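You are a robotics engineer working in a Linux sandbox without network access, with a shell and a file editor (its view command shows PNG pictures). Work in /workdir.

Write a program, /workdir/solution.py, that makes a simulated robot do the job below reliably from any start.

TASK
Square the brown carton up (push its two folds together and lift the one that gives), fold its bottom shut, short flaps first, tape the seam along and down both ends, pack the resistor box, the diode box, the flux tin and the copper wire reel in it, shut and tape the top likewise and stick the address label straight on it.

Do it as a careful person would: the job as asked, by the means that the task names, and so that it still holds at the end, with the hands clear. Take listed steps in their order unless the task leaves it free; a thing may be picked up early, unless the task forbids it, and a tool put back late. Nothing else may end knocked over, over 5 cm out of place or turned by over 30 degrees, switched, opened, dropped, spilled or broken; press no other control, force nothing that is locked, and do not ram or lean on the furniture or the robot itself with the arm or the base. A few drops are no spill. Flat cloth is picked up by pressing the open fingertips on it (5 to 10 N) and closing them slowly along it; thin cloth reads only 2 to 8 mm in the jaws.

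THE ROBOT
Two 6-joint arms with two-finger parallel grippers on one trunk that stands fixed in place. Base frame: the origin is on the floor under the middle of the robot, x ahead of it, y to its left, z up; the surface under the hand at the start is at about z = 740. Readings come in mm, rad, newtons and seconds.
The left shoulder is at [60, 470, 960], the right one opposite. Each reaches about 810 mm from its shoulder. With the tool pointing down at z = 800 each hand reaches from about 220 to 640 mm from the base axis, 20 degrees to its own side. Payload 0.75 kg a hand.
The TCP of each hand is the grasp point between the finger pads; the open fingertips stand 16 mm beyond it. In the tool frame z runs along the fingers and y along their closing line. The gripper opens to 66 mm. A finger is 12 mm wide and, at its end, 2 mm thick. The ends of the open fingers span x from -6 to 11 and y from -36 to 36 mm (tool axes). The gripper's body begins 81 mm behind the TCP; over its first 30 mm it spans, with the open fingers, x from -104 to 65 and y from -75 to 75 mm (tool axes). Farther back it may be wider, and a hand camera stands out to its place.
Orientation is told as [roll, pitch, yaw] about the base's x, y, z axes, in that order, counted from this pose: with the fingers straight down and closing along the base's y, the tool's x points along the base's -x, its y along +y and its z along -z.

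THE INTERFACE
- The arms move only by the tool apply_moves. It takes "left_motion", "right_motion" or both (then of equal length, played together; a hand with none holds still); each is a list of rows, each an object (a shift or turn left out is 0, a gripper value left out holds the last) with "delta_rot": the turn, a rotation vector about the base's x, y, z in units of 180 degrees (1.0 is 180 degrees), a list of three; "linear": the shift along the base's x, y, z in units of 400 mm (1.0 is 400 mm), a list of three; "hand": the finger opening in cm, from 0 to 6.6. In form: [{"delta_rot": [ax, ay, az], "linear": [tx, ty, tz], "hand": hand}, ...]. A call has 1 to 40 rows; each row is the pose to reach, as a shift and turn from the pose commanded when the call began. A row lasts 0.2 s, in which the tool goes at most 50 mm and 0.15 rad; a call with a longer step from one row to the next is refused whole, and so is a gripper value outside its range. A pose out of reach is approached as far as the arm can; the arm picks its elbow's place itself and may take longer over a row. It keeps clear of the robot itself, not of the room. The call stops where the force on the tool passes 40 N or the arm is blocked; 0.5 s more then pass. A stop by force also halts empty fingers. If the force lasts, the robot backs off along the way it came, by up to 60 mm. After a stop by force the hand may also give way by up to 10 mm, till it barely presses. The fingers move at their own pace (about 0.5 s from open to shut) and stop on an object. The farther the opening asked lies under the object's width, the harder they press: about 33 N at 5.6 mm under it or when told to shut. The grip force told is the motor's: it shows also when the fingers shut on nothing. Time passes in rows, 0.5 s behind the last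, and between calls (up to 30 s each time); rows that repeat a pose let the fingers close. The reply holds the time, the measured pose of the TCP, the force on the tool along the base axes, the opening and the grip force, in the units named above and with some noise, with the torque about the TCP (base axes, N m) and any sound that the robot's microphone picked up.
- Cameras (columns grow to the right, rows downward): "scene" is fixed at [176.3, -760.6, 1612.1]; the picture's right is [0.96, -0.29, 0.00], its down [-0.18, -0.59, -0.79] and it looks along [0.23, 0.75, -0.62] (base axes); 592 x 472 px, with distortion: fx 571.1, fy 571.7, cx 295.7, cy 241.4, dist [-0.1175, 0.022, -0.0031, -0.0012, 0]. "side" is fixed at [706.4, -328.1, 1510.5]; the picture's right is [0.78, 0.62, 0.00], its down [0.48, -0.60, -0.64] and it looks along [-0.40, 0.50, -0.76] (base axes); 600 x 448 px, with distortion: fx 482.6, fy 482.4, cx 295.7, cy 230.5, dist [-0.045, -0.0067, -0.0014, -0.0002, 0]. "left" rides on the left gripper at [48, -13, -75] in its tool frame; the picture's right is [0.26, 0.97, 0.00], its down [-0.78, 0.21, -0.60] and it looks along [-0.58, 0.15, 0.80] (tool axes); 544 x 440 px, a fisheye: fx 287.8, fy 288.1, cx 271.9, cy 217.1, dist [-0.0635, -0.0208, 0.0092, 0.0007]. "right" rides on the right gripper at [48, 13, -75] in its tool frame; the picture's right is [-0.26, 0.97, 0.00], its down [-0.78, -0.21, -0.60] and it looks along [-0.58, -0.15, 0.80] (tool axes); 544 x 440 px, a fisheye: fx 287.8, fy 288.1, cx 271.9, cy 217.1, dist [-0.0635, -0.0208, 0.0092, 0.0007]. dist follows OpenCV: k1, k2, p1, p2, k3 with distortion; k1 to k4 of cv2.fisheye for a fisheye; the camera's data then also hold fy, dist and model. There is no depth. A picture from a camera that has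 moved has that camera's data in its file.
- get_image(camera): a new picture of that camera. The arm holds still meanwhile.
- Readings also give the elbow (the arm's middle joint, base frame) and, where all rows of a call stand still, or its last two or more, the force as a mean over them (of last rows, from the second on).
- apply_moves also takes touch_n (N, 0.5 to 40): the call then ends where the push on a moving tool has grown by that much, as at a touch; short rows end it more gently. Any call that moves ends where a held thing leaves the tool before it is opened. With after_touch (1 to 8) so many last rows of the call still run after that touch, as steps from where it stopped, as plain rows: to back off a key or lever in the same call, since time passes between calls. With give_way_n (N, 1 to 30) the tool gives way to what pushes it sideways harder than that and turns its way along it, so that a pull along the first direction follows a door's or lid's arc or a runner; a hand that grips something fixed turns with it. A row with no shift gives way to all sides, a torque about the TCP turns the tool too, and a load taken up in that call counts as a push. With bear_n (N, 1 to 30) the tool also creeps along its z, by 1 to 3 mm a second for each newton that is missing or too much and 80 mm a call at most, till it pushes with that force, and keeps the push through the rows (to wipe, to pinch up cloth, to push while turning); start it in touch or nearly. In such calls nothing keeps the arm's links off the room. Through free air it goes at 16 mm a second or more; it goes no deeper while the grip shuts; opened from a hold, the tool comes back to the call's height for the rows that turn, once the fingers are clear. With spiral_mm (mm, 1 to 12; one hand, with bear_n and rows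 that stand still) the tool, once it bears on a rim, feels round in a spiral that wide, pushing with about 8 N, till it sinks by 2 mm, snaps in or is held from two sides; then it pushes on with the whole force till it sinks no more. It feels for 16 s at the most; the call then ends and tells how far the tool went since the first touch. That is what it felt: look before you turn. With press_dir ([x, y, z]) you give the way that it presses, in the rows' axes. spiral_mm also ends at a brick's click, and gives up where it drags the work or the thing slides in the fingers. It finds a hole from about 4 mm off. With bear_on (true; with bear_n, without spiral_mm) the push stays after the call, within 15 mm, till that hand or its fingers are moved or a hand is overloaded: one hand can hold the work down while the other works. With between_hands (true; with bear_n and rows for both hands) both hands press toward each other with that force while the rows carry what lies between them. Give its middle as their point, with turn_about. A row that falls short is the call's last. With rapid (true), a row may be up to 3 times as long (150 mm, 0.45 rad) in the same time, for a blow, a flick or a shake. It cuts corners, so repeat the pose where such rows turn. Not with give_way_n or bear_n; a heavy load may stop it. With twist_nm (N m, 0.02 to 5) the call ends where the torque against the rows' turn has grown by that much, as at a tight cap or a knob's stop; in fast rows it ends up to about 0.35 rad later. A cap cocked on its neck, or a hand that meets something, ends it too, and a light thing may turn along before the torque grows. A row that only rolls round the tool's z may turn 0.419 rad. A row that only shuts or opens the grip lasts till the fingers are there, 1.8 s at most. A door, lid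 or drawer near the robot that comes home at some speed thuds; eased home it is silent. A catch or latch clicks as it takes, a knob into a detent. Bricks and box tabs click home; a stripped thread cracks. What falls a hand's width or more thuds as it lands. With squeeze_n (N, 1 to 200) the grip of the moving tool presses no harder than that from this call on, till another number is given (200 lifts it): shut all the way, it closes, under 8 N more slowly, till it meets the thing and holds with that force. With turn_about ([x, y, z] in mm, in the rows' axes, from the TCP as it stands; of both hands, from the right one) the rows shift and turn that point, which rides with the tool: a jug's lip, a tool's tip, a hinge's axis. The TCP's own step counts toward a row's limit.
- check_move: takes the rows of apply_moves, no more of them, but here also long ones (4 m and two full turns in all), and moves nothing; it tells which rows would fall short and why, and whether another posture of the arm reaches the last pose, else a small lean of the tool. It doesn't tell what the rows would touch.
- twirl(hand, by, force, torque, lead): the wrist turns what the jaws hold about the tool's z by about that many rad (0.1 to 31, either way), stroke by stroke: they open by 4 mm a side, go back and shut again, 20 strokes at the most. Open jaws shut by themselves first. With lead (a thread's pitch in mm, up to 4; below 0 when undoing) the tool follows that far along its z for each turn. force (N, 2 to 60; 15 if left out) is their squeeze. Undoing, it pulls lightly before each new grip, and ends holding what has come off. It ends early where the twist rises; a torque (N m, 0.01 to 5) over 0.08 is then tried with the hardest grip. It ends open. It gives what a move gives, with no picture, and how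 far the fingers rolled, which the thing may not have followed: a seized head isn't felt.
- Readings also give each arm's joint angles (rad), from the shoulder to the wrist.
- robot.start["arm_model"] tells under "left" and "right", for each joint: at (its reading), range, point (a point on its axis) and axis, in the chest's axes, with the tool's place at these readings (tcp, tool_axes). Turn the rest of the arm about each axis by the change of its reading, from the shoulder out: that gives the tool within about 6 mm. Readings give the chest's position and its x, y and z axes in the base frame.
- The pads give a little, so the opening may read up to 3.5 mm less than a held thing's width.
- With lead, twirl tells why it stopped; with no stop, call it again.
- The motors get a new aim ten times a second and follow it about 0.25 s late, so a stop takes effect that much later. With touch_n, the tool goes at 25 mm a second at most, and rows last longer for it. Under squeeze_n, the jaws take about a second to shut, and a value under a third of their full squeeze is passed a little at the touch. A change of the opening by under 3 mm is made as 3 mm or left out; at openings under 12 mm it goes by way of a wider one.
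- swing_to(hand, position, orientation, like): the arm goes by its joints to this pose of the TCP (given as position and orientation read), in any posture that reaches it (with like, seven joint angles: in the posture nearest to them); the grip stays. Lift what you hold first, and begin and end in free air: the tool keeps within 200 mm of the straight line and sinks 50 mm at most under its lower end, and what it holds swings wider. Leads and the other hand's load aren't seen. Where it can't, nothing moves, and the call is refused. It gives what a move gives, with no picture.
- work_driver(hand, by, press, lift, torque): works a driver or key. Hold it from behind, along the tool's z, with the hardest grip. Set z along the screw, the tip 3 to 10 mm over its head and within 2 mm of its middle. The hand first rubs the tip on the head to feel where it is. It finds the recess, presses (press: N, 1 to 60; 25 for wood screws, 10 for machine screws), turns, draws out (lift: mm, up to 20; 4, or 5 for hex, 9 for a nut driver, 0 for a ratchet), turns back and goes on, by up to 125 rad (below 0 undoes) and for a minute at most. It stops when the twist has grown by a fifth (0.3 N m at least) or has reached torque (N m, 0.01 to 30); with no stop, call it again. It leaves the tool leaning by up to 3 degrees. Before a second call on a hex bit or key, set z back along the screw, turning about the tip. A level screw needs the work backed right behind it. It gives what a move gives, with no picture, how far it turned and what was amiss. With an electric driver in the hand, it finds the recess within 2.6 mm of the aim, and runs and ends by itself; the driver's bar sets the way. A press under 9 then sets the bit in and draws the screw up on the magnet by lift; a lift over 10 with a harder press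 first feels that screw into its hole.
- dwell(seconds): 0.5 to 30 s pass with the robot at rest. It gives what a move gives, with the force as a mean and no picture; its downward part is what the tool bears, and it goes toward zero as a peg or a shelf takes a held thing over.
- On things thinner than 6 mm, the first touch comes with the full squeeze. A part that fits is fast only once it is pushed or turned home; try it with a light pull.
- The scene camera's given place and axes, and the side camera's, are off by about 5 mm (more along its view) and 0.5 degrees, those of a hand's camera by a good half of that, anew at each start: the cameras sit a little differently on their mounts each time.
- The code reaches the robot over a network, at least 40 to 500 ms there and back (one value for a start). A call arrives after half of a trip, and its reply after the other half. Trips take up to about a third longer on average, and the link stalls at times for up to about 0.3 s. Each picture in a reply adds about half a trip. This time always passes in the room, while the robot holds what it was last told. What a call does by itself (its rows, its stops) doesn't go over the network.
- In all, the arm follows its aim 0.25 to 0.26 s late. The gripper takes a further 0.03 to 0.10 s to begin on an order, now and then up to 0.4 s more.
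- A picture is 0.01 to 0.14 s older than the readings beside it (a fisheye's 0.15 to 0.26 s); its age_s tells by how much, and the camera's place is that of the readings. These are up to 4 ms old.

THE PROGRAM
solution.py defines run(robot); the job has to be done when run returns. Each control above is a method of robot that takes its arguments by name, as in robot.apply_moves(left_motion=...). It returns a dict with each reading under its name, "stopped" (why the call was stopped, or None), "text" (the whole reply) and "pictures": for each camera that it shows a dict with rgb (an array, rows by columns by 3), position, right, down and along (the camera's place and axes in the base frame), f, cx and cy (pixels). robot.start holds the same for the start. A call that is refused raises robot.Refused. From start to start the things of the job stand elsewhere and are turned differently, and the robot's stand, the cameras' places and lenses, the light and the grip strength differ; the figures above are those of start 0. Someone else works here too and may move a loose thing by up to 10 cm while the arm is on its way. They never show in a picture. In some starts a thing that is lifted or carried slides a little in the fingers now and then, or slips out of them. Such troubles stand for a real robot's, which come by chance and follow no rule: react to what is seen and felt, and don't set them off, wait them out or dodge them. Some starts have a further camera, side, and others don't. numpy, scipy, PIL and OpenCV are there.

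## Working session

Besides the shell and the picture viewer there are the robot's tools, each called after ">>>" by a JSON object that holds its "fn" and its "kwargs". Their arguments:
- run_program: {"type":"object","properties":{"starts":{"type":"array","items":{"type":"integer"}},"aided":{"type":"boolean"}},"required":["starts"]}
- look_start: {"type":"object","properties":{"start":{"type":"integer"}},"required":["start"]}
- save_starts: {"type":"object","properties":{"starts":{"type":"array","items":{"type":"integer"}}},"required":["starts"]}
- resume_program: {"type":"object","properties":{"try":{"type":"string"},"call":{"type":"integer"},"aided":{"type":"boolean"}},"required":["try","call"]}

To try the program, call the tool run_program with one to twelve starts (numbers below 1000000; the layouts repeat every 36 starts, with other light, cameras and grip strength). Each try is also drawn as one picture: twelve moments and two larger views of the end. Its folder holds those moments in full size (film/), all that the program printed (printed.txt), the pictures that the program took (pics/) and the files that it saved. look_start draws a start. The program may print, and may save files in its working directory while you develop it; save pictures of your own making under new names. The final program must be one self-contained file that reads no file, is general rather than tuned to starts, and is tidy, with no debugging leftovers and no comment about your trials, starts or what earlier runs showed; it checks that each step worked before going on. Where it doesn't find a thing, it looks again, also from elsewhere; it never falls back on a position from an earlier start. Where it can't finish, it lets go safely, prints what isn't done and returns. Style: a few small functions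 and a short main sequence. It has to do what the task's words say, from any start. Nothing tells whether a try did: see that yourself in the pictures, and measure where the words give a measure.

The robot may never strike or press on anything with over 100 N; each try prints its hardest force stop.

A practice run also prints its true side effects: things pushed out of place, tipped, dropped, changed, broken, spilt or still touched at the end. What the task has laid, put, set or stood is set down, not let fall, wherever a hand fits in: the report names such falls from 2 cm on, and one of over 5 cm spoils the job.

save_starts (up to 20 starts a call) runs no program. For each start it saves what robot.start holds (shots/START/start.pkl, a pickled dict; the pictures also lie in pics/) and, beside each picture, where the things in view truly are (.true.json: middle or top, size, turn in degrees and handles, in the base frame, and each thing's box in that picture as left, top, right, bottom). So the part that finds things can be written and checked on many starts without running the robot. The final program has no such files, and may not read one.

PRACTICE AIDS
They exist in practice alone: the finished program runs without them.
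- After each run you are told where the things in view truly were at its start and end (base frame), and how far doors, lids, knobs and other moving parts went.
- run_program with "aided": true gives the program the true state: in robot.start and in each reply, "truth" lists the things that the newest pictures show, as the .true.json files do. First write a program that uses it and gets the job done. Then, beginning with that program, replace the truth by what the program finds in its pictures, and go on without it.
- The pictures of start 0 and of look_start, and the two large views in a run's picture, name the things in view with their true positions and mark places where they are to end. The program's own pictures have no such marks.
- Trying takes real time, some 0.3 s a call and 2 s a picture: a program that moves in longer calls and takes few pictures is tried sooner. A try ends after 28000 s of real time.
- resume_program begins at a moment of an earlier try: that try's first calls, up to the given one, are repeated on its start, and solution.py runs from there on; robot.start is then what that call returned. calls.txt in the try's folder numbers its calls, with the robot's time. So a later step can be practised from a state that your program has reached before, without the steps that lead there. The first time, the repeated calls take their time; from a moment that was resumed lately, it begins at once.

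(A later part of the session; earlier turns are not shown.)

>>> {"fn": "run_program", "kwargs": {"starts": [1,2,15,24,28,29,30,31,32,33,34,35], "aided": true}}

```text
start 1: the program ran to its end; ended at 1769 s after 767 calls; force stops 0; side effects: none; picture: runs/107_start1/film.png
truly, at the start (base frame, mm): resistor box middle [595.0, 183.0, 755.0], turned -86.0 degrees; brown carton inside top [376.0, 333.0, 818.0], turned -88.0 degrees; diode box middle [393.0, -93.0, 754.0], turned -174.0 degrees; flux tin middle [307.0, 23.0, 753.0], turned -7.0 degrees; copper wire reel middle [471.0, 22.0, 756.0], turned -63.0 degrees; address label middle [575.0, -29.0, 815.0], turned -92.0 degrees; brown carton left bottom flap middle [335.0, 367.0, 748.0], turned to 0.0 degrees (shut 90.0, open 0.0); brown carton front bottom flap middle [332.0, 332.0, 742.0], turned to 0.0 degrees (shut 90.0, open 0.0); brown carton left wall middle [420.0, 370.0, 748.0], turned to 2.0 degrees (shut 90.0, open 0.0); wiring chart middle [687.0, -390.0, 894.0], turned -90.0 degrees; brown carton left top flap middle [505.0, 372.0, 748.0], turned to 0.0 degrees (shut 90.0, open 0.0); brown carton front top flap middle [510.0, 337.0, 742.0], turned to 0.0 degrees (shut 90.0, open 0.0); brown carton back bottom flap middle [336.0, 182.0, 751.0], turned to 0.0 degrees (shut 90.0, open 0.0); brown carton back wall middle [425.0, 185.0, 751.0], turned to 178.0 degrees (shut 90.0, open 0.0); red tape gun middle [498.0, 543.0, 769.0], turned -2.0 degrees; brown carton right bottom flap middle [341.0, 147.0, 744.0], turned to -0.0 degrees (shut 90.0, open 0.0)
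truly, at the end (base frame, mm): brown carton middle [417.0, 122.0, 792.0], turned -146.0 degrees; resistor box middle [365.0, 141.0, 761.0], turned -54.0 degrees; flux tin middle [319.0, 201.0, 760.0], turned 110.0 degrees; address label middle [390.0, 155.0, 845.0], turned -56.0 degrees; green banana plug middle [298.0, -225.0, 746.0], turned 90.0 degrees; red banana plug middle [360.0, -227.0, 746.0], turned 90.0 degrees; black banana plug middle [329.0, -192.0, 746.0], turned 90.0 degrees; blue banana plug middle [391.0, -189.0, 746.0], turned 90.0 degrees; brown carton back top flap middle [348.0, 214.0, 843.0], turned to 90.1 degrees (shut 90.0, open 0.0); yellow banana plug middle [422.0, -223.0, 746.0], turned 90.0 degrees; brown carton left top flap middle [434.0, 224.0, 833.0], turned to 98.7 degrees (shut 90.0, open 0.0); brown carton back wall middle [326.0, 246.0, 792.0], turned to 92.6 degrees (shut 90.0, open 0.0); brown carton front top flap middle [396.0, 154.0, 843.0], turned to 90.6 degrees (shut 90.0, open 0.0); brown carton left wall middle [465.0, 246.0, 792.0], turned to 87.4 degrees (shut 90.0, open 0.0); brown carton right top flap middle [309.0, 144.0, 835.0], turned to 95.7 degrees (shut 90.0, open 0.0); red tape gun middle [496.0, 540.0, 769.0], turned -2.0 degrees
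truly, parts that move: brown carton left bottom flap turns from 90 (shut) to 0 (open) degrees: 0 at the start, 0 to 164 on the way, 89.7 at the end; brown carton front bottom flap turns from 90 (shut) to 0 (open) degrees: 0 at the start, -1.5 to 90.5 on the way, 90 at the end; brown carton left wall turns from 90 (shut) to 0 (open) degrees: 2 at the start, 2 to 135 on the way, 87.4 at the end; brown carton left top flap turns from 90 (shut) to 0 (open) degrees: 0 at the start, -5 to 164.9 on the way, 98.7 at the end; brown carton front top flap turns from 90 (shut) to 0 (open) degrees: 0 at the start, -94.6 to 90.6 on the way, 90.6 at the end; brown carton back bottom flap turns from 90 (shut) to 0 (open) degrees: 0 at the start, -7.4 to 90.5 on the way, 90 at the end; brown carton back wall turns from 90 (shut) to 0 (open) degrees: 178 at the start, 45 to 178 on the way, 92.6 at the end; brown carton right bottom flap turns from 90 (shut) to 0 (open) degrees: -0 at the start, -0 to 164.3 on the way, 89.7 at the end
326 rips [4, 1, 2, 5, 1, 1, 2]
354 bare []
703 rips [4, 1, 1, 5, 2, 3, 1]
733 bare []
767 DONE t1768

start 2: the program ran to its end; ended at 1697 s after 797 calls; force stops 0; side effects: none; picture: runs/107_start2/film.png
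truly, at the start (base frame, mm): resistor box middle [321.0, 31.0, 755.0], turned 27.0 degrees; brown carton inside top [405.0, 357.0, 818.0], turned -88.0 degrees; diode box middle [442.0, 46.0, 754.0], turned -68.0 degrees; flux tin middle [444.0, -86.0, 753.0], turned -33.0 degrees; copper wire reel middle [354.0, -105.0, 756.0], turned 40.0 degrees; address label middle [545.0, -37.0, 815.0], turned -79.0 degrees; brown carton left bottom flap middle [363.0, 391.0, 748.0], turned to 0.0 degrees (shut 90.0, open 0.0); brown carton left wall middle [448.0, 393.0, 748.0], turned to 2.0 degrees (shut 90.0, open 0.0); brown carton front bottom flap middle [360.0, 355.0, 742.0], turned to 0.0 degrees (shut 90.0, open 0.0); red tape gun middle [456.0, 549.0, 769.0], turned -1.0 degrees; brown carton left top flap middle [533.0, 395.0, 748.0], turned to 0.0 degrees (shut 90.0, open 0.0); brown carton front top flap middle [538.0, 360.0, 742.0], turned to 0.0 degrees (shut 90.0, open 0.0); black banana plug middle [329.0, -192.0, 746.0], turned 90.0 degrees; blue banana plug middle [391.0, -189.0, 746.0], turned 90.0 degrees; brown carton right bottom flap middle [369.0, 171.0, 744.0], turned to -0.0 degrees (shut 90.0, open 0.0); green banana plug middle [298.0, -225.0, 746.0], turned 90.0 degrees
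truly, at the end (base frame, mm): brown carton middle [419.0, 127.0, 792.0], turned -146.0 degrees; address label middle [393.0, 162.0, 845.0], turned -58.0 degrees; green banana plug middle [298.0, -225.0, 746.0], turned 90.0 degrees; red banana plug middle [360.0, -227.0, 746.0], turned 90.0 degrees; black banana plug middle [329.0, -192.0, 746.0], turned 90.0 degrees; blue banana plug middle [391.0, -189.0, 746.0], turned 90.0 degrees; brown carton back top flap middle [348.0, 219.0, 843.0], turned to 90.3 degrees (shut 90.0, open 0.0); yellow banana plug middle [422.0, -223.0, 746.0], turned 90.0 degrees; brown carton left top flap middle [435.0, 230.0, 834.0], turned to 97.6 degrees (shut 90.0, open 0.0); brown carton back wall middle [327.0, 250.0, 792.0], turned to 92.6 degrees (shut 90.0, open 0.0); brown carton front top flap middle [397.0, 159.0, 843.0], turned to 90.5 degrees (shut 90.0, open 0.0); brown carton left wall middle [465.0, 252.0, 792.0], turned to 87.4 degrees (shut 90.0, open 0.0); red tape gun middle [456.0, 548.0, 769.0], turned 0.0 degrees; brown carton right top flap middle [311.0, 148.0, 833.0], turned to 99.5 degrees (shut 90.0, open 0.0); brown carton right wall middle [281.0, 126.0, 792.0], turned to 87.4 degrees (shut 90.0, open 0.0); wiring chart middle [687.0, -390.0, 894.0], turned -90.0 degrees
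truly, parts that move: brown carton left bottom flap turns from 90 (shut) to 0 (open) degrees: 0 at the start, 0 to 165.5 on the way, 89.7 at the end; brown carton left wall turns from 90 (shut) to 0 (open) degrees: 2 at the start, 2 to 135 on the way, 87.4 at the end; brown carton front bottom flap turns from 90 (shut) to 0 (open) degrees: 0 at the start, -1.5 to 90.5 on the way, 90 at the end; brown carton left top flap turns from 90 (shut) to 0 (open) degrees: 0 at the start, -7.4 to 164.6 on the way, 97.6 at the end; brown carton front top flap turns from 90 (shut) to 0 (open) degrees: 0 at the start, -95.6 to 90.5 on the way, 90.5 at the end; brown carton right bottom flap turns from 90 (shut) to 0 (open) degrees: -0 at the start, -0 to 165.2 on the way, 89.7 at the end; brown carton back bottom flap turns from 90 (shut) to 0 (open) degrees: 0 at the start, -8.1 to 90.6 on the way, 90 at the end; brown carton right wall turns from 90 (shut) to 0 (open) degrees: 2 at the start, 2 to 135 on the way, 87.4 at the end
357 rips [3, 1, 2, 5, 2, 3]
385 bare []
739 rips [5, 1, 1, 6, 1, 4]
767 bare []
797 DONE t1696

start 15: the program ran to its end; ended at 337 s after 145 calls; force stops 0; side effects: none; picture: runs/107_start15/film.png
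truly, at the start (base frame, mm): resistor box middle [300.0, -3.0, 755.0], turned 63.0 degrees; brown carton inside top [414.0, 323.0, 818.0], turned -98.0 degrees; diode box middle [398.0, -7.0, 754.0], turned -88.0 degrees; flux tin middle [393.0, -95.0, 753.0], turned 74.0 degrees; copper wire reel middle [286.0, -109.0, 756.0], turned -88.0 degrees; address label middle [504.0, -41.0, 815.0], turned -86.0 degrees; brown carton right bottom flap middle [347.0, 146.0, 744.0], turned to -0.0 degrees (shut 90.0, open 0.0); black banana plug middle [279.0, -192.0, 746.0], turned 90.0 degrees; brown carton back bottom flap middle [349.0, 181.0, 751.0], turned to 0.0 degrees (shut 90.0, open 0.0); blue banana plug middle [341.0, -189.0, 746.0], turned 90.0 degrees; brown carton right wall middle [431.0, 133.0, 744.0], turned to 2.0 degrees (shut 90.0, open 0.0); label feeder middle [530.0, -39.0, 777.0], turned -86.0 degrees; brown carton back wall middle [437.0, 168.0, 751.0], turned to 178.0 degrees (shut 90.0, open 0.0); brown carton left bottom flap middle [380.0, 364.0, 748.0], turned to 0.0 degrees (shut 90.0, open 0.0); red banana plug middle [310.0, -227.0, 746.0], turned 90.0 degrees; green banana plug middle [248.0, -225.0, 746.0], turned 90.0 degrees
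truly, at the end (base frame, mm): resistor box middle [300.0, -3.0, 755.0], turned 63.0 degrees; brown carton inside top [414.0, 323.0, 818.0], turned -98.0 degrees; diode box middle [398.0, -7.0, 754.0], turned -88.0 degrees; flux tin middle [393.0, -95.0, 753.0], turned 74.0 degrees; copper wire reel middle [286.0, -109.0, 756.0], turned -88.0 degrees; address label middle [504.0, -41.0, 815.0], turned -86.0 degrees; label feeder middle [530.0, -39.0, 777.0], turned -86.0 degrees; brown carton right wall middle [431.0, 133.0, 744.0], turned to 2.0 degrees (shut 90.0, open 0.0); brown carton right bottom flap middle [347.0, 146.0, 744.0], turned to -0.0 degrees (shut 90.0, open 0.0); brown carton back wall middle [437.0, 168.0, 751.0], turned to 178.0 degrees (shut 90.0, open 0.0); brown carton right top flap middle [515.0, 121.0, 744.0], turned to -0.0 degrees (shut 90.0, open 0.0); brown carton back bottom flap middle [349.0, 181.0, 751.0], turned to 0.0 degrees (shut 90.0, open 0.0); brown carton back top flap middle [524.0, 155.0, 751.0], turned to 0.0 degrees (shut 90.0, open 0.0); blue banana plug middle [341.0, -189.0, 746.0], turned 90.0 degrees; black banana plug middle [279.0, -192.0, 746.0], turned 90.0 degrees; yellow banana plug middle [372.0, -223.0, 746.0], turned 90.0 degrees
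truly, parts that move: brown carton right bottom flap turns from 90 (shut) to 0 (open) degrees: -0 at the start, -0 to -0 on the way, -0 at the end; brown carton back bottom flap turns from 90 (shut) to 0 (open) degrees: 0 at the start, 0 to 0 on the way, 0 at the end; brown carton right wall turns from 90 (shut) to 0 (open) degrees: 2 at the start, 2 to 2 on the way, 2 at the end; brown carton back wall turns from 90 (shut) to 0 (open) degrees: 178 at the start, 178 to 178 on the way, 178 at the end; brown carton left bottom flap turns from 90 (shut) to 0 (open) degrees: 0 at the start, 0 to 0 on the way, 0 at the end; brown carton right top flap turns from 90 (shut) to 0 (open) degrees: -0 at the start, -0 to -0 on the way, -0 at the end; brown carton back top flap turns from 90 (shut) to 0 (open) degrees: 0 at the start, 0 to 0 on the way, 0 at the end; brown carton front bottom flap turns from 90 (shut) to 0 (open) degrees: 0 at the start, 0 to 0 on the way, 0 at the end
98 move the diode box out of the way: a finger has come down on it
119 move the diode box out of the way: a finger has come down on it
139 move the diode box out of the way: a finger has come down on it
145 Not done: move the diode box out of the way stage 1

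start 24: the program ran to its end; ended at 1660 s after 832 calls; force stops 0; side effects: none; picture: runs/107_start24/film.png
truly, at the start (base frame, mm): resistor box middle [359.0, 74.0, 755.0], turned -103.0 degrees; brown carton inside top [445.0, 395.0, 818.0], turned -90.0 degrees; diode box middle [467.0, 33.0, 754.0], turned -85.0 degrees; flux tin middle [447.0, -55.0, 753.0], turned 159.0 degrees; copper wire reel middle [333.0, -67.0, 756.0], turned -12.0 degrees; address label middle [558.0, 74.0, 815.0], turned -93.0 degrees; brown carton left bottom flap middle [405.0, 430.0, 748.0], turned to 0.0 degrees (shut 90.0, open 0.0); brown carton front bottom flap middle [401.0, 395.0, 742.0], turned to 0.0 degrees (shut 90.0, open 0.0); brown carton left wall middle [490.0, 430.0, 748.0], turned to 2.0 degrees (shut 90.0, open 0.0); brown carton back bottom flap middle [401.0, 245.0, 751.0], turned to 0.0 degrees (shut 90.0, open 0.0); brown carton right bottom flap middle [405.0, 210.0, 744.0], turned to -0.0 degrees (shut 90.0, open 0.0); brown carton back wall middle [490.0, 245.0, 751.0], turned to 178.0 degrees (shut 90.0, open 0.0); brown carton left top flap middle [575.0, 430.0, 748.0], turned to 0.0 degrees (shut 90.0, open 0.0); brown carton right wall middle [490.0, 210.0, 744.0], turned to 2.0 degrees (shut 90.0, open 0.0); brown carton front top flap middle [579.0, 395.0, 742.0], turned to 0.0 degrees (shut 90.0, open 0.0); red tape gun middle [491.0, 591.0, 769.0], turned 1.0 degrees
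truly, at the end (base frame, mm): brown carton middle [421.0, 118.0, 792.0], turned -147.0 degrees; address label middle [394.0, 153.0, 845.0], turned -56.0 degrees; brown carton back top flap middle [353.0, 212.0, 843.0], turned to 90.2 degrees (shut 90.0, open 0.0); green banana plug middle [348.0, -175.0, 746.0], turned 90.0 degrees; brown carton left top flap middle [440.0, 220.0, 834.0], turned to 97.2 degrees (shut 90.0, open 0.0); red banana plug middle [410.0, -177.0, 746.0], turned 90.0 degrees; brown carton back wall middle [332.0, 244.0, 792.0], turned to 92.6 degrees (shut 90.0, open 0.0); black banana plug middle [379.0, -142.0, 746.0], turned 90.0 degrees; blue banana plug middle [441.0, -139.0, 746.0], turned 90.0 degrees; yellow banana plug middle [472.0, -173.0, 746.0], turned 90.0 degrees; brown carton front top flap middle [400.0, 150.0, 843.0], turned to 90.5 degrees (shut 90.0, open 0.0); brown carton left wall middle [471.0, 242.0, 792.0], turned to 87.4 degrees (shut 90.0, open 0.0); brown carton right top flap middle [313.0, 143.0, 834.0], turned to 98.0 degrees (shut 90.0, open 0.0); red tape gun middle [488.0, 589.0, 769.0], turned -1.0 degrees; brown carton right wall middle [282.0, 121.0, 792.0], turned to 87.4 degrees (shut 90.0, open 0.0)
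truly, parts that move: brown carton left bottom flap turns from 90 (shut) to 0 (open) degrees: 0 at the start, 0 to 170.8 on the way, 89.7 at the end; brown carton front bottom flap turns from 90 (shut) to 0 (open) degrees: 0 at the start, -1.5 to 90.6 on the way, 90 at the end; brown carton left wall turns from 90 (shut) to 0 (open) degrees: 2 at the start, 2 to 135 on the way, 87.4 at the end; brown carton back bottom flap turns from 90 (shut) to 0 (open) degrees: 0 at the start, -8.3 to 90.6 on the way, 90 at the end; brown carton right bottom flap turns from 90 (shut) to 0 (open) degrees: -0 at the start, -0 to 166.1 on the way, 89.7 at the end; brown carton back wall turns from 90 (shut) to 0 (open) degrees: 178 at the start, 45 to 178 on the way, 92.6 at the end; brown carton left top flap turns from 90 (shut) to 0 (open) degrees: 0 at the start, -8 to 163.3 on the way, 97.2 at the end; brown carton right wall turns from 90 (shut) to 0 (open) degrees: 2 at the start, 2 to 135 on the way, 87.4 at the end
384 rips [3, 1, 2, 5, 1, 1, 2]
412 bare []
771 rips [3, 1, 1, 1, 5, 2, 3, 1]
799 bare []
832 DONE t1660

start 28: the program ran to its end; ended at 1929 s after 816 calls; force stops 0; side effects: none; picture: runs/107_start28/film.png
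truly, at the start (base frame, mm): brown carton middle [499.0, 309.0, 742.0], turned -114.0 degrees; resistor box middle [319.0, -6.0, 755.0], turned -98.0 degrees; brown carton inside top [458.0, 327.0, 818.0], turned -114.0 degrees; diode box middle [448.0, 5.0, 754.0], turned -107.0 degrees; flux tin middle [433.0, -108.0, 753.0], turned 84.0 degrees; copper wire reel middle [314.0, -115.0, 756.0], turned -93.0 degrees; address label middle [549.0, -23.0, 815.0], turned -100.0 degrees; brown carton left bottom flap middle [436.0, 375.0, 748.0], turned to 0.0 degrees (shut 90.0, open 0.0); blue banana plug middle [391.0, -188.0, 746.0], turned 90.0 degrees; black banana plug middle [329.0, -191.0, 746.0], turned 90.0 degrees; brown carton front bottom flap middle [418.0, 344.0, 742.0], turned to 0.0 degrees (shut 90.0, open 0.0); brown carton left wall middle [513.0, 341.0, 748.0], turned to 2.0 degrees (shut 90.0, open 0.0); red banana plug middle [360.0, -226.0, 746.0], turned 90.0 degrees; green banana plug middle [298.0, -224.0, 746.0], turned 90.0 degrees; yellow banana plug middle [422.0, -222.0, 746.0], turned 90.0 degrees; label feeder middle [575.0, -28.0, 777.0], turned -100.0 degrees
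truly, at the end (base frame, mm): brown carton middle [423.0, 126.0, 792.0], turned -145.0 degrees; address label middle [397.0, 160.0, 845.0], turned -56.0 degrees; green banana plug middle [298.0, -224.0, 746.0], turned 90.0 degrees; red banana plug middle [360.0, -226.0, 746.0], turned 90.0 degrees; black banana plug middle [329.0, -191.0, 746.0], turned 90.0 degrees; blue banana plug middle [391.0, -188.0, 746.0], turned 90.0 degrees; yellow banana plug middle [422.0, -222.0, 746.0], turned 90.0 degrees; brown carton back top flap middle [352.0, 218.0, 843.0], turned to 90.3 degrees (shut 90.0, open 0.0); brown carton left top flap middle [438.0, 229.0, 836.0], turned to 94.8 degrees (shut 90.0, open 0.0); brown carton back wall middle [330.0, 249.0, 792.0], turned to 92.5 degrees (shut 90.0, open 0.0); red tape gun middle [448.0, 540.0, 769.0], turned -2.0 degrees; brown carton front top flap middle [401.0, 158.0, 843.0], turned to 90.4 degrees (shut 90.0, open 0.0); brown carton left wall middle [469.0, 252.0, 792.0], turned to 87.5 degrees (shut 90.0, open 0.0); brown carton right top flap middle [315.0, 147.0, 833.0], turned to 98.5 degrees (shut 90.0, open 0.0); brown carton right wall middle [285.0, 124.0, 792.0], turned to 87.5 degrees (shut 90.0, open 0.0); wiring chart middle [688.0, -390.0, 894.0], turned -90.0 degrees
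truly, parts that move: brown carton left bottom flap turns from 90 (shut) to 0 (open) degrees: 0 at the start, 0 to 163.9 on the way, 89.7 at the end; brown carton front bottom flap turns from 90 (shut) to 0 (open) degrees: 0 at the start, -1.2 to 90.5 on the way, 90 at the end; brown carton left wall turns from 90 (shut) to 0 (open) degrees: 2 at the start, 2 to 125.3 on the way, 87.5 at the end; brown carton right wall turns from 90 (shut) to 0 (open) degrees: 2 at the start, 2 to 135 on the way, 87.5 at the end; brown carton right top flap turns from 90 (shut) to 0 (open) degrees: -0 at the start, -0 to 163.9 on the way, 98.5 at the end; brown carton right bottom flap turns from 90 (shut) to 0 (open) degrees: -0 at the start, -0 to 168.1 on the way, 89.7 at the end; brown carton back top flap turns from 90 (shut) to 0 (open) degrees: 0 at the start, -97.3 to 90.6 on the way, 90.3 at the end; brown carton back bottom flap turns from 90 (shut) to 0 (open) degrees: 0 at the start, -7.9 to 90.6 on the way, 90 at the end
366 rips [4, 1, 2, 5, 2, 3]
397 bare []
752 rips [3, 1, 2, 6, 1, 4]
783 bare []
816 DONE t1928

start 29: the program ran to its end; ended at 1790 s after 851 calls; force stops 0; side effects: none; picture: runs/107_start29/film.png
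truly, at the start (base frame, mm): resistor box middle [361.0, 56.0, 755.0], turned -94.0 degrees; brown carton inside top [401.0, 371.0, 818.0], turned -95.0 degrees; diode box middle [473.0, 37.0, 754.0], turned 172.0 degrees; flux tin middle [427.0, -40.0, 753.0], turned -179.0 degrees; copper wire reel middle [340.0, -59.0, 756.0], turned 142.0 degrees; address label middle [586.0, 70.0, 815.0], turned -88.0 degrees; brown carton left bottom flap middle [364.0, 410.0, 748.0], turned to 0.0 degrees (shut 90.0, open 0.0); brown carton left wall middle [449.0, 402.0, 748.0], turned to 2.0 degrees (shut 90.0, open 0.0); brown carton front bottom flap middle [357.0, 375.0, 742.0], turned to 0.0 degrees (shut 90.0, open 0.0); brown carton left top flap middle [533.0, 394.0, 748.0], turned to 0.0 degrees (shut 90.0, open 0.0); red tape gun middle [494.0, 603.0, 769.0], turned -1.0 degrees; brown carton front top flap middle [534.0, 358.0, 742.0], turned to 0.0 degrees (shut 90.0, open 0.0); brown carton back bottom flap middle [343.0, 226.0, 751.0], turned to 0.0 degrees (shut 90.0, open 0.0); brown carton back wall middle [432.0, 217.0, 751.0], turned to 178.0 degrees (shut 90.0, open 0.0); brown carton right wall middle [428.0, 182.0, 744.0], turned to 2.0 degrees (shut 90.0, open 0.0); brown carton back top flap middle [520.0, 209.0, 751.0], turned to 0.0 degrees (shut 90.0, open 0.0)
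truly, at the end (base frame, mm): brown carton middle [428.0, 127.0, 792.0], turned -147.0 degrees; address label middle [404.0, 160.0, 845.0], turned -57.0 degrees; green banana plug middle [348.0, -174.0, 746.0], turned 90.0 degrees; brown carton back top flap middle [360.0, 220.0, 843.0], turned to 90.3 degrees (shut 90.0, open 0.0); red banana plug middle [410.0, -176.0, 746.0], turned 90.0 degrees; black banana plug middle [379.0, -141.0, 746.0], turned 90.0 degrees; brown carton back wall middle [339.0, 252.0, 792.0], turned to 92.5 degrees (shut 90.0, open 0.0); brown carton left top flap middle [447.0, 228.0, 833.0], turned to 98.9 degrees (shut 90.0, open 0.0); blue banana plug middle [441.0, -138.0, 746.0], turned 90.0 degrees; yellow banana plug middle [472.0, -172.0, 746.0], turned 90.0 degrees; brown carton front top flap middle [407.0, 159.0, 843.0], turned to 90.6 degrees (shut 90.0, open 0.0); brown carton left wall middle [477.0, 250.0, 792.0], turned to 87.4 degrees (shut 90.0, open 0.0); brown carton right top flap middle [321.0, 150.0, 834.0], turned to 97.6 degrees (shut 90.0, open 0.0); red tape gun middle [496.0, 602.0, 769.0], turned -1.0 degrees; brown carton right wall middle [290.0, 128.0, 792.0], turned to 87.4 degrees (shut 90.0, open 0.0)
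truly, parts that move: brown carton left bottom flap turns from 90 (shut) to 0 (open) degrees: 0 at the start, 0 to 170 on the way, 89.7 at the end; brown carton left wall turns from 90 (shut) to 0 (open) degrees: 2 at the start, 2 to 135 on the way, 87.4 at the end; brown carton front bottom flap turns from 90 (shut) to 0 (open) degrees: 0 at the start, -1.5 to 90.6 on the way, 90 at the end; brown carton left top flap turns from 90 (shut) to 0 (open) degrees: 0 at the start, -6.1 to 165.7 on the way, 98.9 at the end; brown carton front top flap turns from 90 (shut) to 0 (open) degrees: 0 at the start, -94.5 to 90.6 on the way, 90.6 at the end; brown carton back bottom flap turns from 90 (shut) to 0 (open) degrees: 0 at the start, -8.1 to 90.5 on the way, 90 at the end; brown carton back wall turns from 90 (shut) to 0 (open) degrees: 178 at the start, 45 to 178 on the way, 92.5 at the end; brown carton right wall turns from 90 (shut) to 0 (open) degrees: 2 at the start, 2 to 135 on the way, 87.4 at the end
99 move the resistor box out of the way: a finger has come down on it
118 move the resistor box out of the way: a finger has come down on it
413 rips [4, 1, 2, 5, 2, 2]
441 bare []
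789 rips [3, 1, 1, 2, 5, 2, 3]
818 bare []
851 DONE t1790

start 30: the program ran to its end; ended at 1696 s after 855 calls; force stops 0; side effects: none; picture: runs/107_start30/film.png
truly, at the start (base frame, mm): resistor box middle [329.0, 52.0, 755.0], turned -59.0 degrees; brown carton inside top [404.0, 347.0, 818.0], turned -80.0 degrees; diode box middle [458.0, 30.0, 754.0], turned -137.0 degrees; flux tin middle [467.0, -88.0, 753.0], turned -10.0 degrees; copper wire reel middle [306.0, -117.0, 756.0], turned -105.0 degrees; address label middle [569.0, -45.0, 815.0], turned -95.0 degrees; brown carton left bottom flap middle [358.0, 375.0, 748.0], turned to 0.0 degrees (shut 90.0, open 0.0); brown carton front bottom flap middle [360.0, 339.0, 742.0], turned to 0.0 degrees (shut 90.0, open 0.0); brown carton left wall middle [442.0, 389.0, 748.0], turned to 2.0 degrees (shut 90.0, open 0.0); brown carton back bottom flap middle [385.0, 192.0, 751.0], turned to 0.0 degrees (shut 90.0, open 0.0); red tape gun middle [431.0, 553.0, 769.0], turned -2.0 degrees; brown carton left top flap middle [526.0, 403.0, 748.0], turned to 0.0 degrees (shut 90.0, open 0.0); brown carton back wall middle [473.0, 206.0, 751.0], turned to 178.0 degrees (shut 90.0, open 0.0); brown carton front top flap middle [535.0, 369.0, 742.0], turned to 0.0 degrees (shut 90.0, open 0.0); black banana plug middle [329.0, -192.0, 746.0], turned 90.0 degrees; blue banana plug middle [391.0, -189.0, 746.0], turned 90.0 degrees
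truly, at the end (base frame, mm): brown carton middle [422.0, 122.0, 792.0], turned -147.0 degrees; address label middle [395.0, 156.0, 845.0], turned -55.0 degrees; green banana plug middle [298.0, -225.0, 746.0], turned 90.0 degrees; red banana plug middle [360.0, -227.0, 746.0], turned 90.0 degrees; black banana plug middle [329.0, -192.0, 746.0], turned 90.0 degrees; brown carton back top flap middle [354.0, 215.0, 843.0], turned to 90.2 degrees (shut 90.0, open 0.0); blue banana plug middle [391.0, -189.0, 746.0], turned 90.0 degrees; yellow banana plug middle [422.0, -223.0, 746.0], turned 90.0 degrees; brown carton left top flap middle [440.0, 224.0, 835.0], turned to 96.2 degrees (shut 90.0, open 0.0); brown carton back wall middle [333.0, 247.0, 792.0], turned to 92.6 degrees (shut 90.0, open 0.0); red tape gun middle [433.0, 548.0, 769.0], turned 0.0 degrees; brown carton front top flap middle [401.0, 154.0, 843.0], turned to 90.5 degrees (shut 90.0, open 0.0); brown carton left wall middle [471.0, 246.0, 792.0], turned to 87.4 degrees (shut 90.0, open 0.0); brown carton right top flap middle [315.0, 146.0, 835.0], turned to 96.5 degrees (shut 90.0, open 0.0); brown carton right wall middle [284.0, 124.0, 792.0], turned to 87.4 degrees (shut 90.0, open 0.0); wiring chart middle [687.0, -390.0, 894.0], turned -90.0 degrees
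truly, parts that move: brown carton left bottom flap turns from 90 (shut) to 0 (open) degrees: 0 at the start, 0 to 166.5 on the way, 89.7 at the end; brown carton front bottom flap turns from 90 (shut) to 0 (open) degrees: 0 at the start, -1.5 to 90.5 on the way, 90 at the end; brown carton left wall turns from 90 (shut) to 0 (open) degrees: 2 at the start, 2 to 135 on the way, 87.4 at the end; brown carton back bottom flap turns from 90 (shut) to 0 (open) degrees: 0 at the start, -7.2 to 90.5 on the way, 90 at the end; brown carton left top flap turns from 90 (shut) to 0 (open) degrees: 0 at the start, -6.1 to 161.2 on the way, 96.2 at the end; brown carton back wall turns from 90 (shut) to 0 (open) degrees: 178 at the start, 45 to 178 on the way, 92.6 at the end; brown carton front top flap turns from 90 (shut) to 0 (open) degrees: 0 at the start, -93.8 to 90.5 on the way, 90.5 at the end; brown carton back top flap turns from 90 (shut) to 0 (open) degrees: -0 at the start, -97.2 to 90.5 on the way, 90.2 at the end
327 rips [3, 1, 3, 5, 2, 3]
356 bare []
546 pack the goods: stopped in row 5 (left hand): the held thing left the tool; the commanded pose is now the measured one
710 tape the seam: stopped in row 10 (left hand): the held thing left the tool; the commanded pose is now the measured one
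734 bare [ 0  1  2  3  4  5  6  8  9 10 11 13 14 15 16 17 18]
794 rips [4, 1, 2, 5, 2, 3]
822 bare []
855 DONE t1695

start 31: the program ran to its end; ended at 1800 s after 915 calls; force stops 0; side effects: none; picture: runs/107_start31/film.png
truly, at the start (base frame, mm): resistor box middle [322.0, 62.0, 755.0], turned 128.0 degrees; brown carton inside top [340.0, 382.0, 818.0], turned -100.0 degrees; diode box middle [412.0, 45.0, 754.0], turned -89.0 degrees; flux tin middle [540.0, 206.0, 753.0], turned -61.0 degrees; copper wire reel middle [398.0, -35.0, 756.0], turned 98.0 degrees; address label middle [521.0, 40.0, 815.0], turned -92.0 degrees; brown carton right wall middle [353.0, 192.0, 744.0], turned to 2.0 degrees (shut 90.0, open 0.0); brown carton right bottom flap middle [270.0, 206.0, 744.0], turned to -0.0 degrees (shut 90.0, open 0.0); brown carton back wall middle [359.0, 226.0, 751.0], turned to 178.0 degrees (shut 90.0, open 0.0); brown carton back bottom flap middle [272.0, 241.0, 751.0], turned to 0.0 degrees (shut 90.0, open 0.0); black banana plug middle [329.0, -142.0, 746.0], turned 90.0 degrees; brown carton left bottom flap middle [306.0, 423.0, 748.0], turned to 0.0 degrees (shut 90.0, open 0.0); blue banana plug middle [391.0, -139.0, 746.0], turned 90.0 degrees; brown carton left wall middle [390.0, 409.0, 748.0], turned to 2.0 degrees (shut 90.0, open 0.0); green banana plug middle [298.0, -175.0, 746.0], turned 90.0 degrees; brown carton front bottom flap middle [297.0, 389.0, 742.0], turned to 0.0 degrees (shut 90.0, open 0.0)
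truly, at the end (base frame, mm): brown carton middle [423.0, 125.0, 792.0], turned -146.0 degrees; address label middle [398.0, 158.0, 845.0], turned -56.0 degrees; green banana plug middle [298.0, -175.0, 746.0], turned 90.0 degrees; red banana plug middle [359.0, -170.0, 746.0], turned 7.0 degrees; brown carton back top flap middle [353.0, 217.0, 843.0], turned to 90.3 degrees (shut 90.0, open 0.0); black banana plug middle [329.0, -142.0, 746.0], turned 90.0 degrees; brown carton left top flap middle [440.0, 227.0, 835.0], turned to 96.0 degrees (shut 90.0, open 0.0); yellow banana plug middle [422.0, -173.0, 746.0], turned 90.0 degrees; blue banana plug middle [385.0, -137.0, 746.0], turned -104.0 degrees; brown carton back wall middle [332.0, 248.0, 792.0], turned to 92.6 degrees (shut 90.0, open 0.0); brown carton left wall middle [470.0, 250.0, 792.0], turned to 87.4 degrees (shut 90.0, open 0.0); brown carton front top flap middle [402.0, 157.0, 843.0], turned to 90.5 degrees (shut 90.0, open 0.0); brown carton right top flap middle [315.0, 146.0, 834.0], turned to 98.3 degrees (shut 90.0, open 0.0); red tape gun middle [474.0, 585.0, 769.0], turned -1.0 degrees; brown carton right wall middle [285.0, 124.0, 792.0], turned to 87.4 degrees (shut 90.0, open 0.0); wiring chart middle [687.0, -340.0, 894.0], turned -90.0 degrees
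truly, parts that move: brown carton right wall turns from 90 (shut) to 0 (open) degrees: 2 at the start, 2 to 135 on the way, 87.4 at the end; brown carton right bottom flap turns from 90 (shut) to 0 (open) degrees: -0 at the start, -0 to 163.8 on the way, 89.7 at the end; brown carton back wall turns from 90 (shut) to 0 (open) degrees: 178 at the start, 45 to 178 on the way, 92.6 at the end; brown carton back bottom flap turns from 90 (shut) to 0 (open) degrees: 0 at the start, -7.5 to 90.6 on the way, 90 at the end; brown carton left bottom flap turns from 90 (shut) to 0 (open) degrees: 0 at the start, 0 to 164.1 on the way, 89.7 at the end; brown carton left wall turns from 90 (shut) to 0 (open) degrees: 2 at the start, 2 to 135 on the way, 87.4 at the end; brown carton front bottom flap turns from 90 (shut) to 0 (open) degrees: 0 at the start, -1.5 to 90.5 on the way, 90 at the end; brown carton back top flap turns from 90 (shut) to 0 (open) degrees: 0 at the start, -97.3 to 90.6 on the way, 90.3 at the end
409 rips [2, 5, 1, 2, 5, 2, 2]
439 bare []
527 pack the goods: stopped in row 5 (left hand): the held thing left the tool; the commanded pose is now the measured one
851 rips [3, 1, 1, 1, 5, 2, 4, 1]
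883 bare []
915 DONE t1799

start 32: the program ran to its end; ended at 1689 s after 811 calls; force stops 0; side effects: none; picture: runs/107_start32/film.png
truly, at the start (base frame, mm): resistor box middle [368.0, 70.0, 755.0], turned 3.0 degrees; brown carton inside top [375.0, 388.0, 818.0], turned -84.0 degrees; diode box middle [467.0, 77.0, 754.0], turned -118.0 degrees; flux tin middle [430.0, -46.0, 753.0], turned 23.0 degrees; copper wire reel middle [313.0, -57.0, 756.0], turned -19.0 degrees; address label middle [575.0, 7.0, 815.0], turned -104.0 degrees; brown carton left bottom flap middle [332.0, 419.0, 748.0], turned to 0.0 degrees (shut 90.0, open 0.0); brown carton left wall middle [416.0, 428.0, 748.0], turned to 2.0 degrees (shut 90.0, open 0.0); brown carton front bottom flap middle [331.0, 384.0, 742.0], turned to 0.0 degrees (shut 90.0, open 0.0); brown carton left top flap middle [501.0, 436.0, 748.0], turned to 0.0 degrees (shut 90.0, open 0.0); red tape gun middle [470.0, 600.0, 769.0], turned -3.0 degrees; brown carton front top flap middle [508.0, 401.0, 742.0], turned to 0.0 degrees (shut 90.0, open 0.0); wiring chart middle [688.0, -340.0, 894.0], turned -90.0 degrees; brown carton back bottom flap middle [346.0, 235.0, 751.0], turned to 0.0 degrees (shut 90.0, open 0.0); brown carton back wall middle [434.0, 243.0, 751.0], turned to 178.0 degrees (shut 90.0, open 0.0); brown carton right bottom flap middle [353.0, 200.0, 744.0], turned to -0.0 degrees (shut 90.0, open 0.0)
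truly, at the end (base frame, mm): brown carton middle [435.0, 131.0, 792.0], turned -145.0 degrees; address label middle [407.0, 163.0, 845.0], turned -56.0 degrees; green banana plug middle [298.0, -174.0, 746.0], turned 90.0 degrees; red banana plug middle [360.0, -176.0, 746.0], turned 90.0 degrees; brown carton back top flap middle [363.0, 221.0, 843.0], turned to 90.3 degrees (shut 90.0, open 0.0); black banana plug middle [329.0, -141.0, 746.0], turned 90.0 degrees; yellow banana plug middle [422.0, -172.0, 746.0], turned 90.0 degrees; blue banana plug middle [391.0, -138.0, 746.0], turned 90.0 degrees; brown carton left top flap middle [449.0, 233.0, 834.0], turned to 98.0 degrees (shut 90.0, open 0.0); brown carton back wall middle [341.0, 253.0, 792.0], turned to 92.6 degrees (shut 90.0, open 0.0); brown carton front top flap middle [413.0, 162.0, 843.0], turned to 90.5 degrees (shut 90.0, open 0.0); brown carton left wall middle [479.0, 256.0, 792.0], turned to 87.4 degrees (shut 90.0, open 0.0); brown carton right top flap middle [327.0, 150.0, 834.0], turned to 97.0 degrees (shut 90.0, open 0.0); red tape gun middle [473.0, 599.0, 769.0], turned -2.0 degrees; wiring chart middle [688.0, -340.0, 894.0], turned -90.0 degrees; brown carton right wall middle [297.0, 127.0, 792.0], turned to 87.4 degrees (shut 90.0, open 0.0)
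truly, parts that move: brown carton left bottom flap turns from 90 (shut) to 0 (open) degrees: 0 at the start, 0 to 167 on the way, 89.7 at the end; brown carton left wall turns from 90 (shut) to 0 (open) degrees: 2 at the start, 2 to 135 on the way, 87.4 at the end; brown carton front bottom flap turns from 90 (shut) to 0 (open) degrees: 0 at the start, -1.5 to 90.6 on the way, 90 at the end; brown carton left top flap turns from 90 (shut) to 0 (open) degrees: 0 at the start, -6 to 166 on the way, 98 at the end; brown carton front top flap turns from 90 (shut) to 0 (open) degrees: 0 at the start, -93.1 to 90.5 on the way, 90.5 at the end; brown carton back bottom flap turns from 90 (shut) to 0 (open) degrees: 0 at the start, -8.1 to 90.5 on the way, 90 at the end; brown carton back wall turns from 90 (shut) to 0 (open) degrees: 178 at the start, 45 to 178 on the way, 92.6 at the end; brown carton right bottom flap turns from 90 (shut) to 0 (open) degrees: -0 at the start, -0 to 164.3 on the way, 89.7 at the end
358 rips [2, 4, 1, 1, 1, 5, 1, 1, 1]
388 bare []
472 pack the goods: a finger has come down on it
753 rips [3, 1, 1, 2, 5, 2, 3]
782 bare []
811 DONE t1688

start 33: the program ran to its end; ended at 1645 s after 808 calls; force stops 0; side effects: none; picture: runs/107_start33/film.png
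truly, at the start (base frame, mm): resistor box middle [318.0, -4.0, 755.0], turned -29.0 degrees; brown carton inside top [310.0, 333.0, 818.0], turned -83.0 degrees; diode box middle [455.0, 51.0, 754.0], turned -118.0 degrees; flux tin middle [536.0, -93.0, 753.0], turned -12.0 degrees; copper wire reel middle [317.0, -107.0, 756.0], turned -8.0 degrees; address label middle [565.0, 20.0, 815.0], turned -91.0 degrees; brown carton left wall middle [350.0, 373.0, 748.0], turned to 2.0 degrees (shut 90.0, open 0.0); red tape gun middle [452.0, 548.0, 769.0], turned 4.0 degrees; brown carton left top flap middle [434.0, 383.0, 748.0], turned to 0.0 degrees (shut 90.0, open 0.0); brown carton left bottom flap middle [266.0, 363.0, 748.0], turned to 0.0 degrees (shut 90.0, open 0.0); brown carton front top flap middle [443.0, 349.0, 742.0], turned to 0.0 degrees (shut 90.0, open 0.0); brown carton front bottom flap middle [266.0, 328.0, 742.0], turned to 0.0 degrees (shut 90.0, open 0.0); brown carton back wall middle [372.0, 189.0, 751.0], turned to 178.0 degrees (shut 90.0, open 0.0); brown carton back top flap middle [460.0, 200.0, 751.0], turned to 0.0 degrees (shut 90.0, open 0.0); wiring chart middle [687.0, -390.0, 894.0], turned -90.0 degrees; brown carton back bottom flap middle [284.0, 179.0, 751.0], turned to 0.0 degrees (shut 90.0, open 0.0)
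truly, at the end (base frame, mm): brown carton middle [421.0, 121.0, 792.0], turned -146.0 degrees; address label middle [395.0, 154.0, 845.0], turned -56.0 degrees; green banana plug middle [298.0, -225.0, 746.0], turned 90.0 degrees; red banana plug middle [360.0, -227.0, 746.0], turned 90.0 degrees; black banana plug middle [329.0, -192.0, 746.0], turned 90.0 degrees; brown carton back top flap middle [352.0, 214.0, 843.0], turned to 90.2 degrees (shut 90.0, open 0.0); blue banana plug middle [391.0, -189.0, 746.0], turned 90.0 degrees; yellow banana plug middle [422.0, -223.0, 746.0], turned 90.0 degrees; brown carton left top flap middle [438.0, 223.0, 834.0], turned to 97.1 degrees (shut 90.0, open 0.0); brown carton back wall middle [330.0, 246.0, 792.0], turned to 92.6 degrees (shut 90.0, open 0.0); brown carton front top flap middle [400.0, 153.0, 843.0], turned to 90.5 degrees (shut 90.0, open 0.0); brown carton left wall middle [469.0, 245.0, 792.0], turned to 87.4 degrees (shut 90.0, open 0.0); red tape gun middle [460.0, 549.0, 769.0], turned 4.0 degrees; brown carton right top flap middle [313.0, 144.0, 834.0], turned to 97.4 degrees (shut 90.0, open 0.0); brown carton right wall middle [282.0, 122.0, 792.0], turned to 87.4 degrees (shut 90.0, open 0.0); wiring chart middle [687.0, -390.0, 894.0], turned -90.0 degrees
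truly, parts that move: brown carton left wall turns from 90 (shut) to 0 (open) degrees: 2 at the start, 2 to 135 on the way, 87.4 at the end; brown carton left top flap turns from 90 (shut) to 0 (open) degrees: 0 at the start, -9 to 168.8 on the way, 97.1 at the end; brown carton left bottom flap turns from 90 (shut) to 0 (open) degrees: 0 at the start, 0 to 164.6 on the way, 89.7 at the end; brown carton front top flap turns from 90 (shut) to 0 (open) degrees: 0 at the start, -98.4 to 90.5 on the way, 90.5 at the end; brown carton front bottom flap turns from 90 (shut) to 0 (open) degrees: 0 at the start, -1.5 to 90.5 on the way, 90 at the end; brown carton back wall turns from 90 (shut) to 0 (open) degrees: 178 at the start, 45 to 178 on the way, 92.6 at the end; brown carton back top flap turns from 90 (shut) to 0 (open) degrees: 0 at the start, -97.9 to 90.5 on the way, 90.2 at the end; brown carton back bottom flap turns from 90 (shut) to 0 (open) degrees: 0 at the start, -8.1 to 90.6 on the way, 90 at the end
363 rips [3, 1, 2, 5, 2, 2]
391 bare []
749 rips [3, 1, 1, 1, 5, 1, 3, 1]
777 bare []
808 DONE t1645

start 34: the program ran to its end; ended at 1891 s after 747 calls; force stops 0; side effects: none; picture: runs/107_start34/film.png
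truly, at the start (base frame, mm): resistor box middle [321.0, 0.0, 755.0], turned -60.0 degrees; brown carton inside top [372.0, 366.0, 818.0], turned -93.0 degrees; diode box middle [425.0, 29.0, 754.0], turned -118.0 degrees; flux tin middle [459.0, -107.0, 753.0], turned 176.0 degrees; copper wire reel middle [382.0, -101.0, 756.0], turned 167.0 degrees; address label middle [565.0, -12.0, 815.0], turned -90.0 degrees; brown carton right bottom flap middle [321.0, 184.0, 744.0], turned to -0.0 degrees (shut 90.0, open 0.0); brown carton back bottom flap middle [319.0, 219.0, 751.0], turned to 0.0 degrees (shut 90.0, open 0.0); black banana plug middle [329.0, -191.0, 746.0], turned 90.0 degrees; brown carton back wall middle [408.0, 214.0, 751.0], turned to 178.0 degrees (shut 90.0, open 0.0); blue banana plug middle [391.0, -188.0, 746.0], turned 90.0 degrees; brown carton left wall middle [419.0, 398.0, 748.0], turned to 2.0 degrees (shut 90.0, open 0.0); brown carton left bottom flap middle [334.0, 404.0, 748.0], turned to 0.0 degrees (shut 90.0, open 0.0); green banana plug middle [298.0, -224.0, 746.0], turned 90.0 degrees; brown carton front bottom flap middle [328.0, 369.0, 742.0], turned to 0.0 degrees (shut 90.0, open 0.0); red banana plug middle [360.0, -226.0, 746.0], turned 90.0 degrees
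truly, at the end (base frame, mm): brown carton middle [423.0, 121.0, 792.0], turned -147.0 degrees; address label middle [399.0, 155.0, 845.0], turned -57.0 degrees; green banana plug middle [298.0, -224.0, 746.0], turned 90.0 degrees; red banana plug middle [360.0, -226.0, 746.0], turned 90.0 degrees; black banana plug middle [329.0, -191.0, 746.0], turned 90.0 degrees; blue banana plug middle [391.0, -188.0, 746.0], turned 90.0 degrees; yellow banana plug middle [422.0, -222.0, 746.0], turned 90.0 degrees; brown carton back top flap middle [354.0, 214.0, 843.0], turned to 90.3 degrees (shut 90.0, open 0.0); brown carton left top flap middle [441.0, 223.0, 834.0], turned to 97.4 degrees (shut 90.0, open 0.0); brown carton back wall middle [333.0, 246.0, 792.0], turned to 92.5 degrees (shut 90.0, open 0.0); red tape gun middle [436.0, 557.0, 769.0], turned 0.0 degrees; brown carton left wall middle [472.0, 245.0, 792.0], turned to 87.5 degrees (shut 90.0, open 0.0); brown carton front top flap middle [402.0, 153.0, 843.0], turned to 90.5 degrees (shut 90.0, open 0.0); brown carton right top flap middle [316.0, 144.0, 833.0], turned to 98.7 degrees (shut 90.0, open 0.0); brown carton right wall middle [285.0, 122.0, 792.0], turned to 87.5 degrees (shut 90.0, open 0.0); wiring chart middle [688.0, -390.0, 894.0], turned -90.0 degrees
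truly, parts that move: brown carton right bottom flap turns from 90 (shut) to 0 (open) degrees: -0 at the start, -0 to 165.1 on the way, 89.7 at the end; brown carton back bottom flap turns from 90 (shut) to 0 (open) degrees: 0 at the start, -8.2 to 90.6 on the way, 90 at the end; brown carton back wall turns from 90 (shut) to 0 (open) degrees: 178 at the start, 45 to 178 on the way, 92.5 at the end; brown carton left wall turns from 90 (shut) to 0 (open) degrees: 2 at the start, 2 to 135 on the way, 87.5 at the end; brown carton left bottom flap turns from 90 (shut) to 0 (open) degrees: 0 at the start, 0 to 165.7 on the way, 89.7 at the end; brown carton front bottom flap turns from 90 (shut) to 0 (open) degrees: 0 at the start, -0.2 to 90.6 on the way, 90 at the end; brown carton right top flap turns from 90 (shut) to 0 (open) degrees: -0 at the start, -0 to 163.8 on the way, 98.7 at the end; brown carton right wall turns from 90 (shut) to 0 (open) degrees: 2 at the start, 2 to 135 on the way, 87.5 at the end
314 rips [2, 4, 1, 1, 2, 5, 1, 1, 2]
342 bare []
688 rips [3, 1, 1, 5, 2, 3, 1]
716 bare []
747 DONE t1890

start 35: the program ran to its end; ended at 1623 s after 814 calls; force stops 0; side effects: none; picture: runs/107_start35/film.png
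truly, at the start (base frame, mm): resistor box middle [300.0, 16.0, 755.0], turned -114.0 degrees; brown carton inside top [382.0, 325.0, 818.0], turned -84.0 degrees; diode box middle [432.0, -15.0, 754.0], turned -75.0 degrees; flux tin middle [415.0, -111.0, 753.0], turned -58.0 degrees; copper wire reel middle [317.0, -85.0, 756.0], turned -82.0 degrees; address label middle [550.0, 10.0, 815.0], turned -85.0 degrees; brown carton right bottom flap middle [360.0, 137.0, 744.0], turned to -0.0 degrees (shut 90.0, open 0.0); brown carton back bottom flap middle [353.0, 171.0, 751.0], turned to 0.0 degrees (shut 90.0, open 0.0); brown carton right wall middle [445.0, 145.0, 744.0], turned to 2.0 degrees (shut 90.0, open 0.0); blue banana plug middle [391.0, -189.0, 746.0], turned 90.0 degrees; black banana plug middle [329.0, -192.0, 746.0], turned 90.0 degrees; label feeder middle [576.0, 12.0, 777.0], turned -85.0 degrees; brown carton back wall middle [441.0, 180.0, 751.0], turned to 178.0 degrees (shut 90.0, open 0.0); brown carton left bottom flap middle [338.0, 356.0, 748.0], turned to 0.0 degrees (shut 90.0, open 0.0); red banana plug middle [360.0, -227.0, 746.0], turned 90.0 degrees; brown carton left wall middle [422.0, 364.0, 748.0], turned to 2.0 degrees (shut 90.0, open 0.0)
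truly, at the end (base frame, mm): brown carton middle [415.0, 126.0, 792.0], turned -147.0 degrees; address label middle [387.0, 164.0, 845.0], turned -55.0 degrees; green banana plug middle [298.0, -225.0, 746.0], turned 90.0 degrees; red banana plug middle [360.0, -227.0, 746.0], turned 90.0 degrees; black banana plug middle [329.0, -192.0, 746.0], turned 90.0 degrees; brown carton back top flap middle [346.0, 219.0, 843.0], turned to 90.2 degrees (shut 90.0, open 0.0); blue banana plug middle [391.0, -189.0, 746.0], turned 90.0 degrees; yellow banana plug middle [422.0, -223.0, 746.0], turned 90.0 degrees; brown carton left top flap middle [433.0, 228.0, 834.0], turned to 97.9 degrees (shut 90.0, open 0.0); brown carton back wall middle [325.0, 251.0, 792.0], turned to 92.6 degrees (shut 90.0, open 0.0); brown carton front top flap middle [394.0, 158.0, 843.0], turned to 90.6 degrees (shut 90.0, open 0.0); brown carton left wall middle [463.0, 250.0, 792.0], turned to 87.4 degrees (shut 90.0, open 0.0); brown carton right top flap middle [308.0, 149.0, 833.0], turned to 98.5 degrees (shut 90.0, open 0.0); red tape gun middle [490.0, 545.0, 769.0], turned 4.0 degrees; brown carton right wall middle [277.0, 127.0, 792.0], turned to 87.4 degrees (shut 90.0, open 0.0); wiring chart middle [687.0, -390.0, 894.0], turned -90.0 degrees
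truly, parts that move: brown carton right bottom flap turns from 90 (shut) to 0 (open) degrees: -0 at the start, -0 to 166.6 on the way, 89.7 at the end; brown carton back bottom flap turns from 90 (shut) to 0 (open) degrees: 0 at the start, -6.9 to 90.6 on the way, 90 at the end; brown carton right wall turns from 90 (shut) to 0 (open) degrees: 2 at the start, 2 to 135 on the way, 87.4 at the end; brown carton back wall turns from 90 (shut) to 0 (open) degrees: 178 at the start, 45 to 178 on the way, 92.6 at the end; brown carton left bottom flap turns from 90 (shut) to 0 (open) degrees: 0 at the start, 0 to 164.8 on the way, 89.7 at the end; brown carton left wall turns from 90 (shut) to 0 (open) degrees: 2 at the start, 2 to 135 on the way, 87.4 at the end; brown carton front bottom flap turns from 90 (shut) to 0 (open) degrees: 0 at the start, -3.8 to 90.5 on the way, 90 at the end; brown carton back top flap turns from 90 (shut) to 0 (open) degrees: 0 at the start, -94.9 to 90.6 on the way, 90.2 at the end
341 rips [3, 1, 3, 5, 2, 3]
370 bare []
551 pack the goods: it is not in the fingers
753 rips [3, 1, 2, 5, 2, 1]
781 bare []
814 DONE t1622
```

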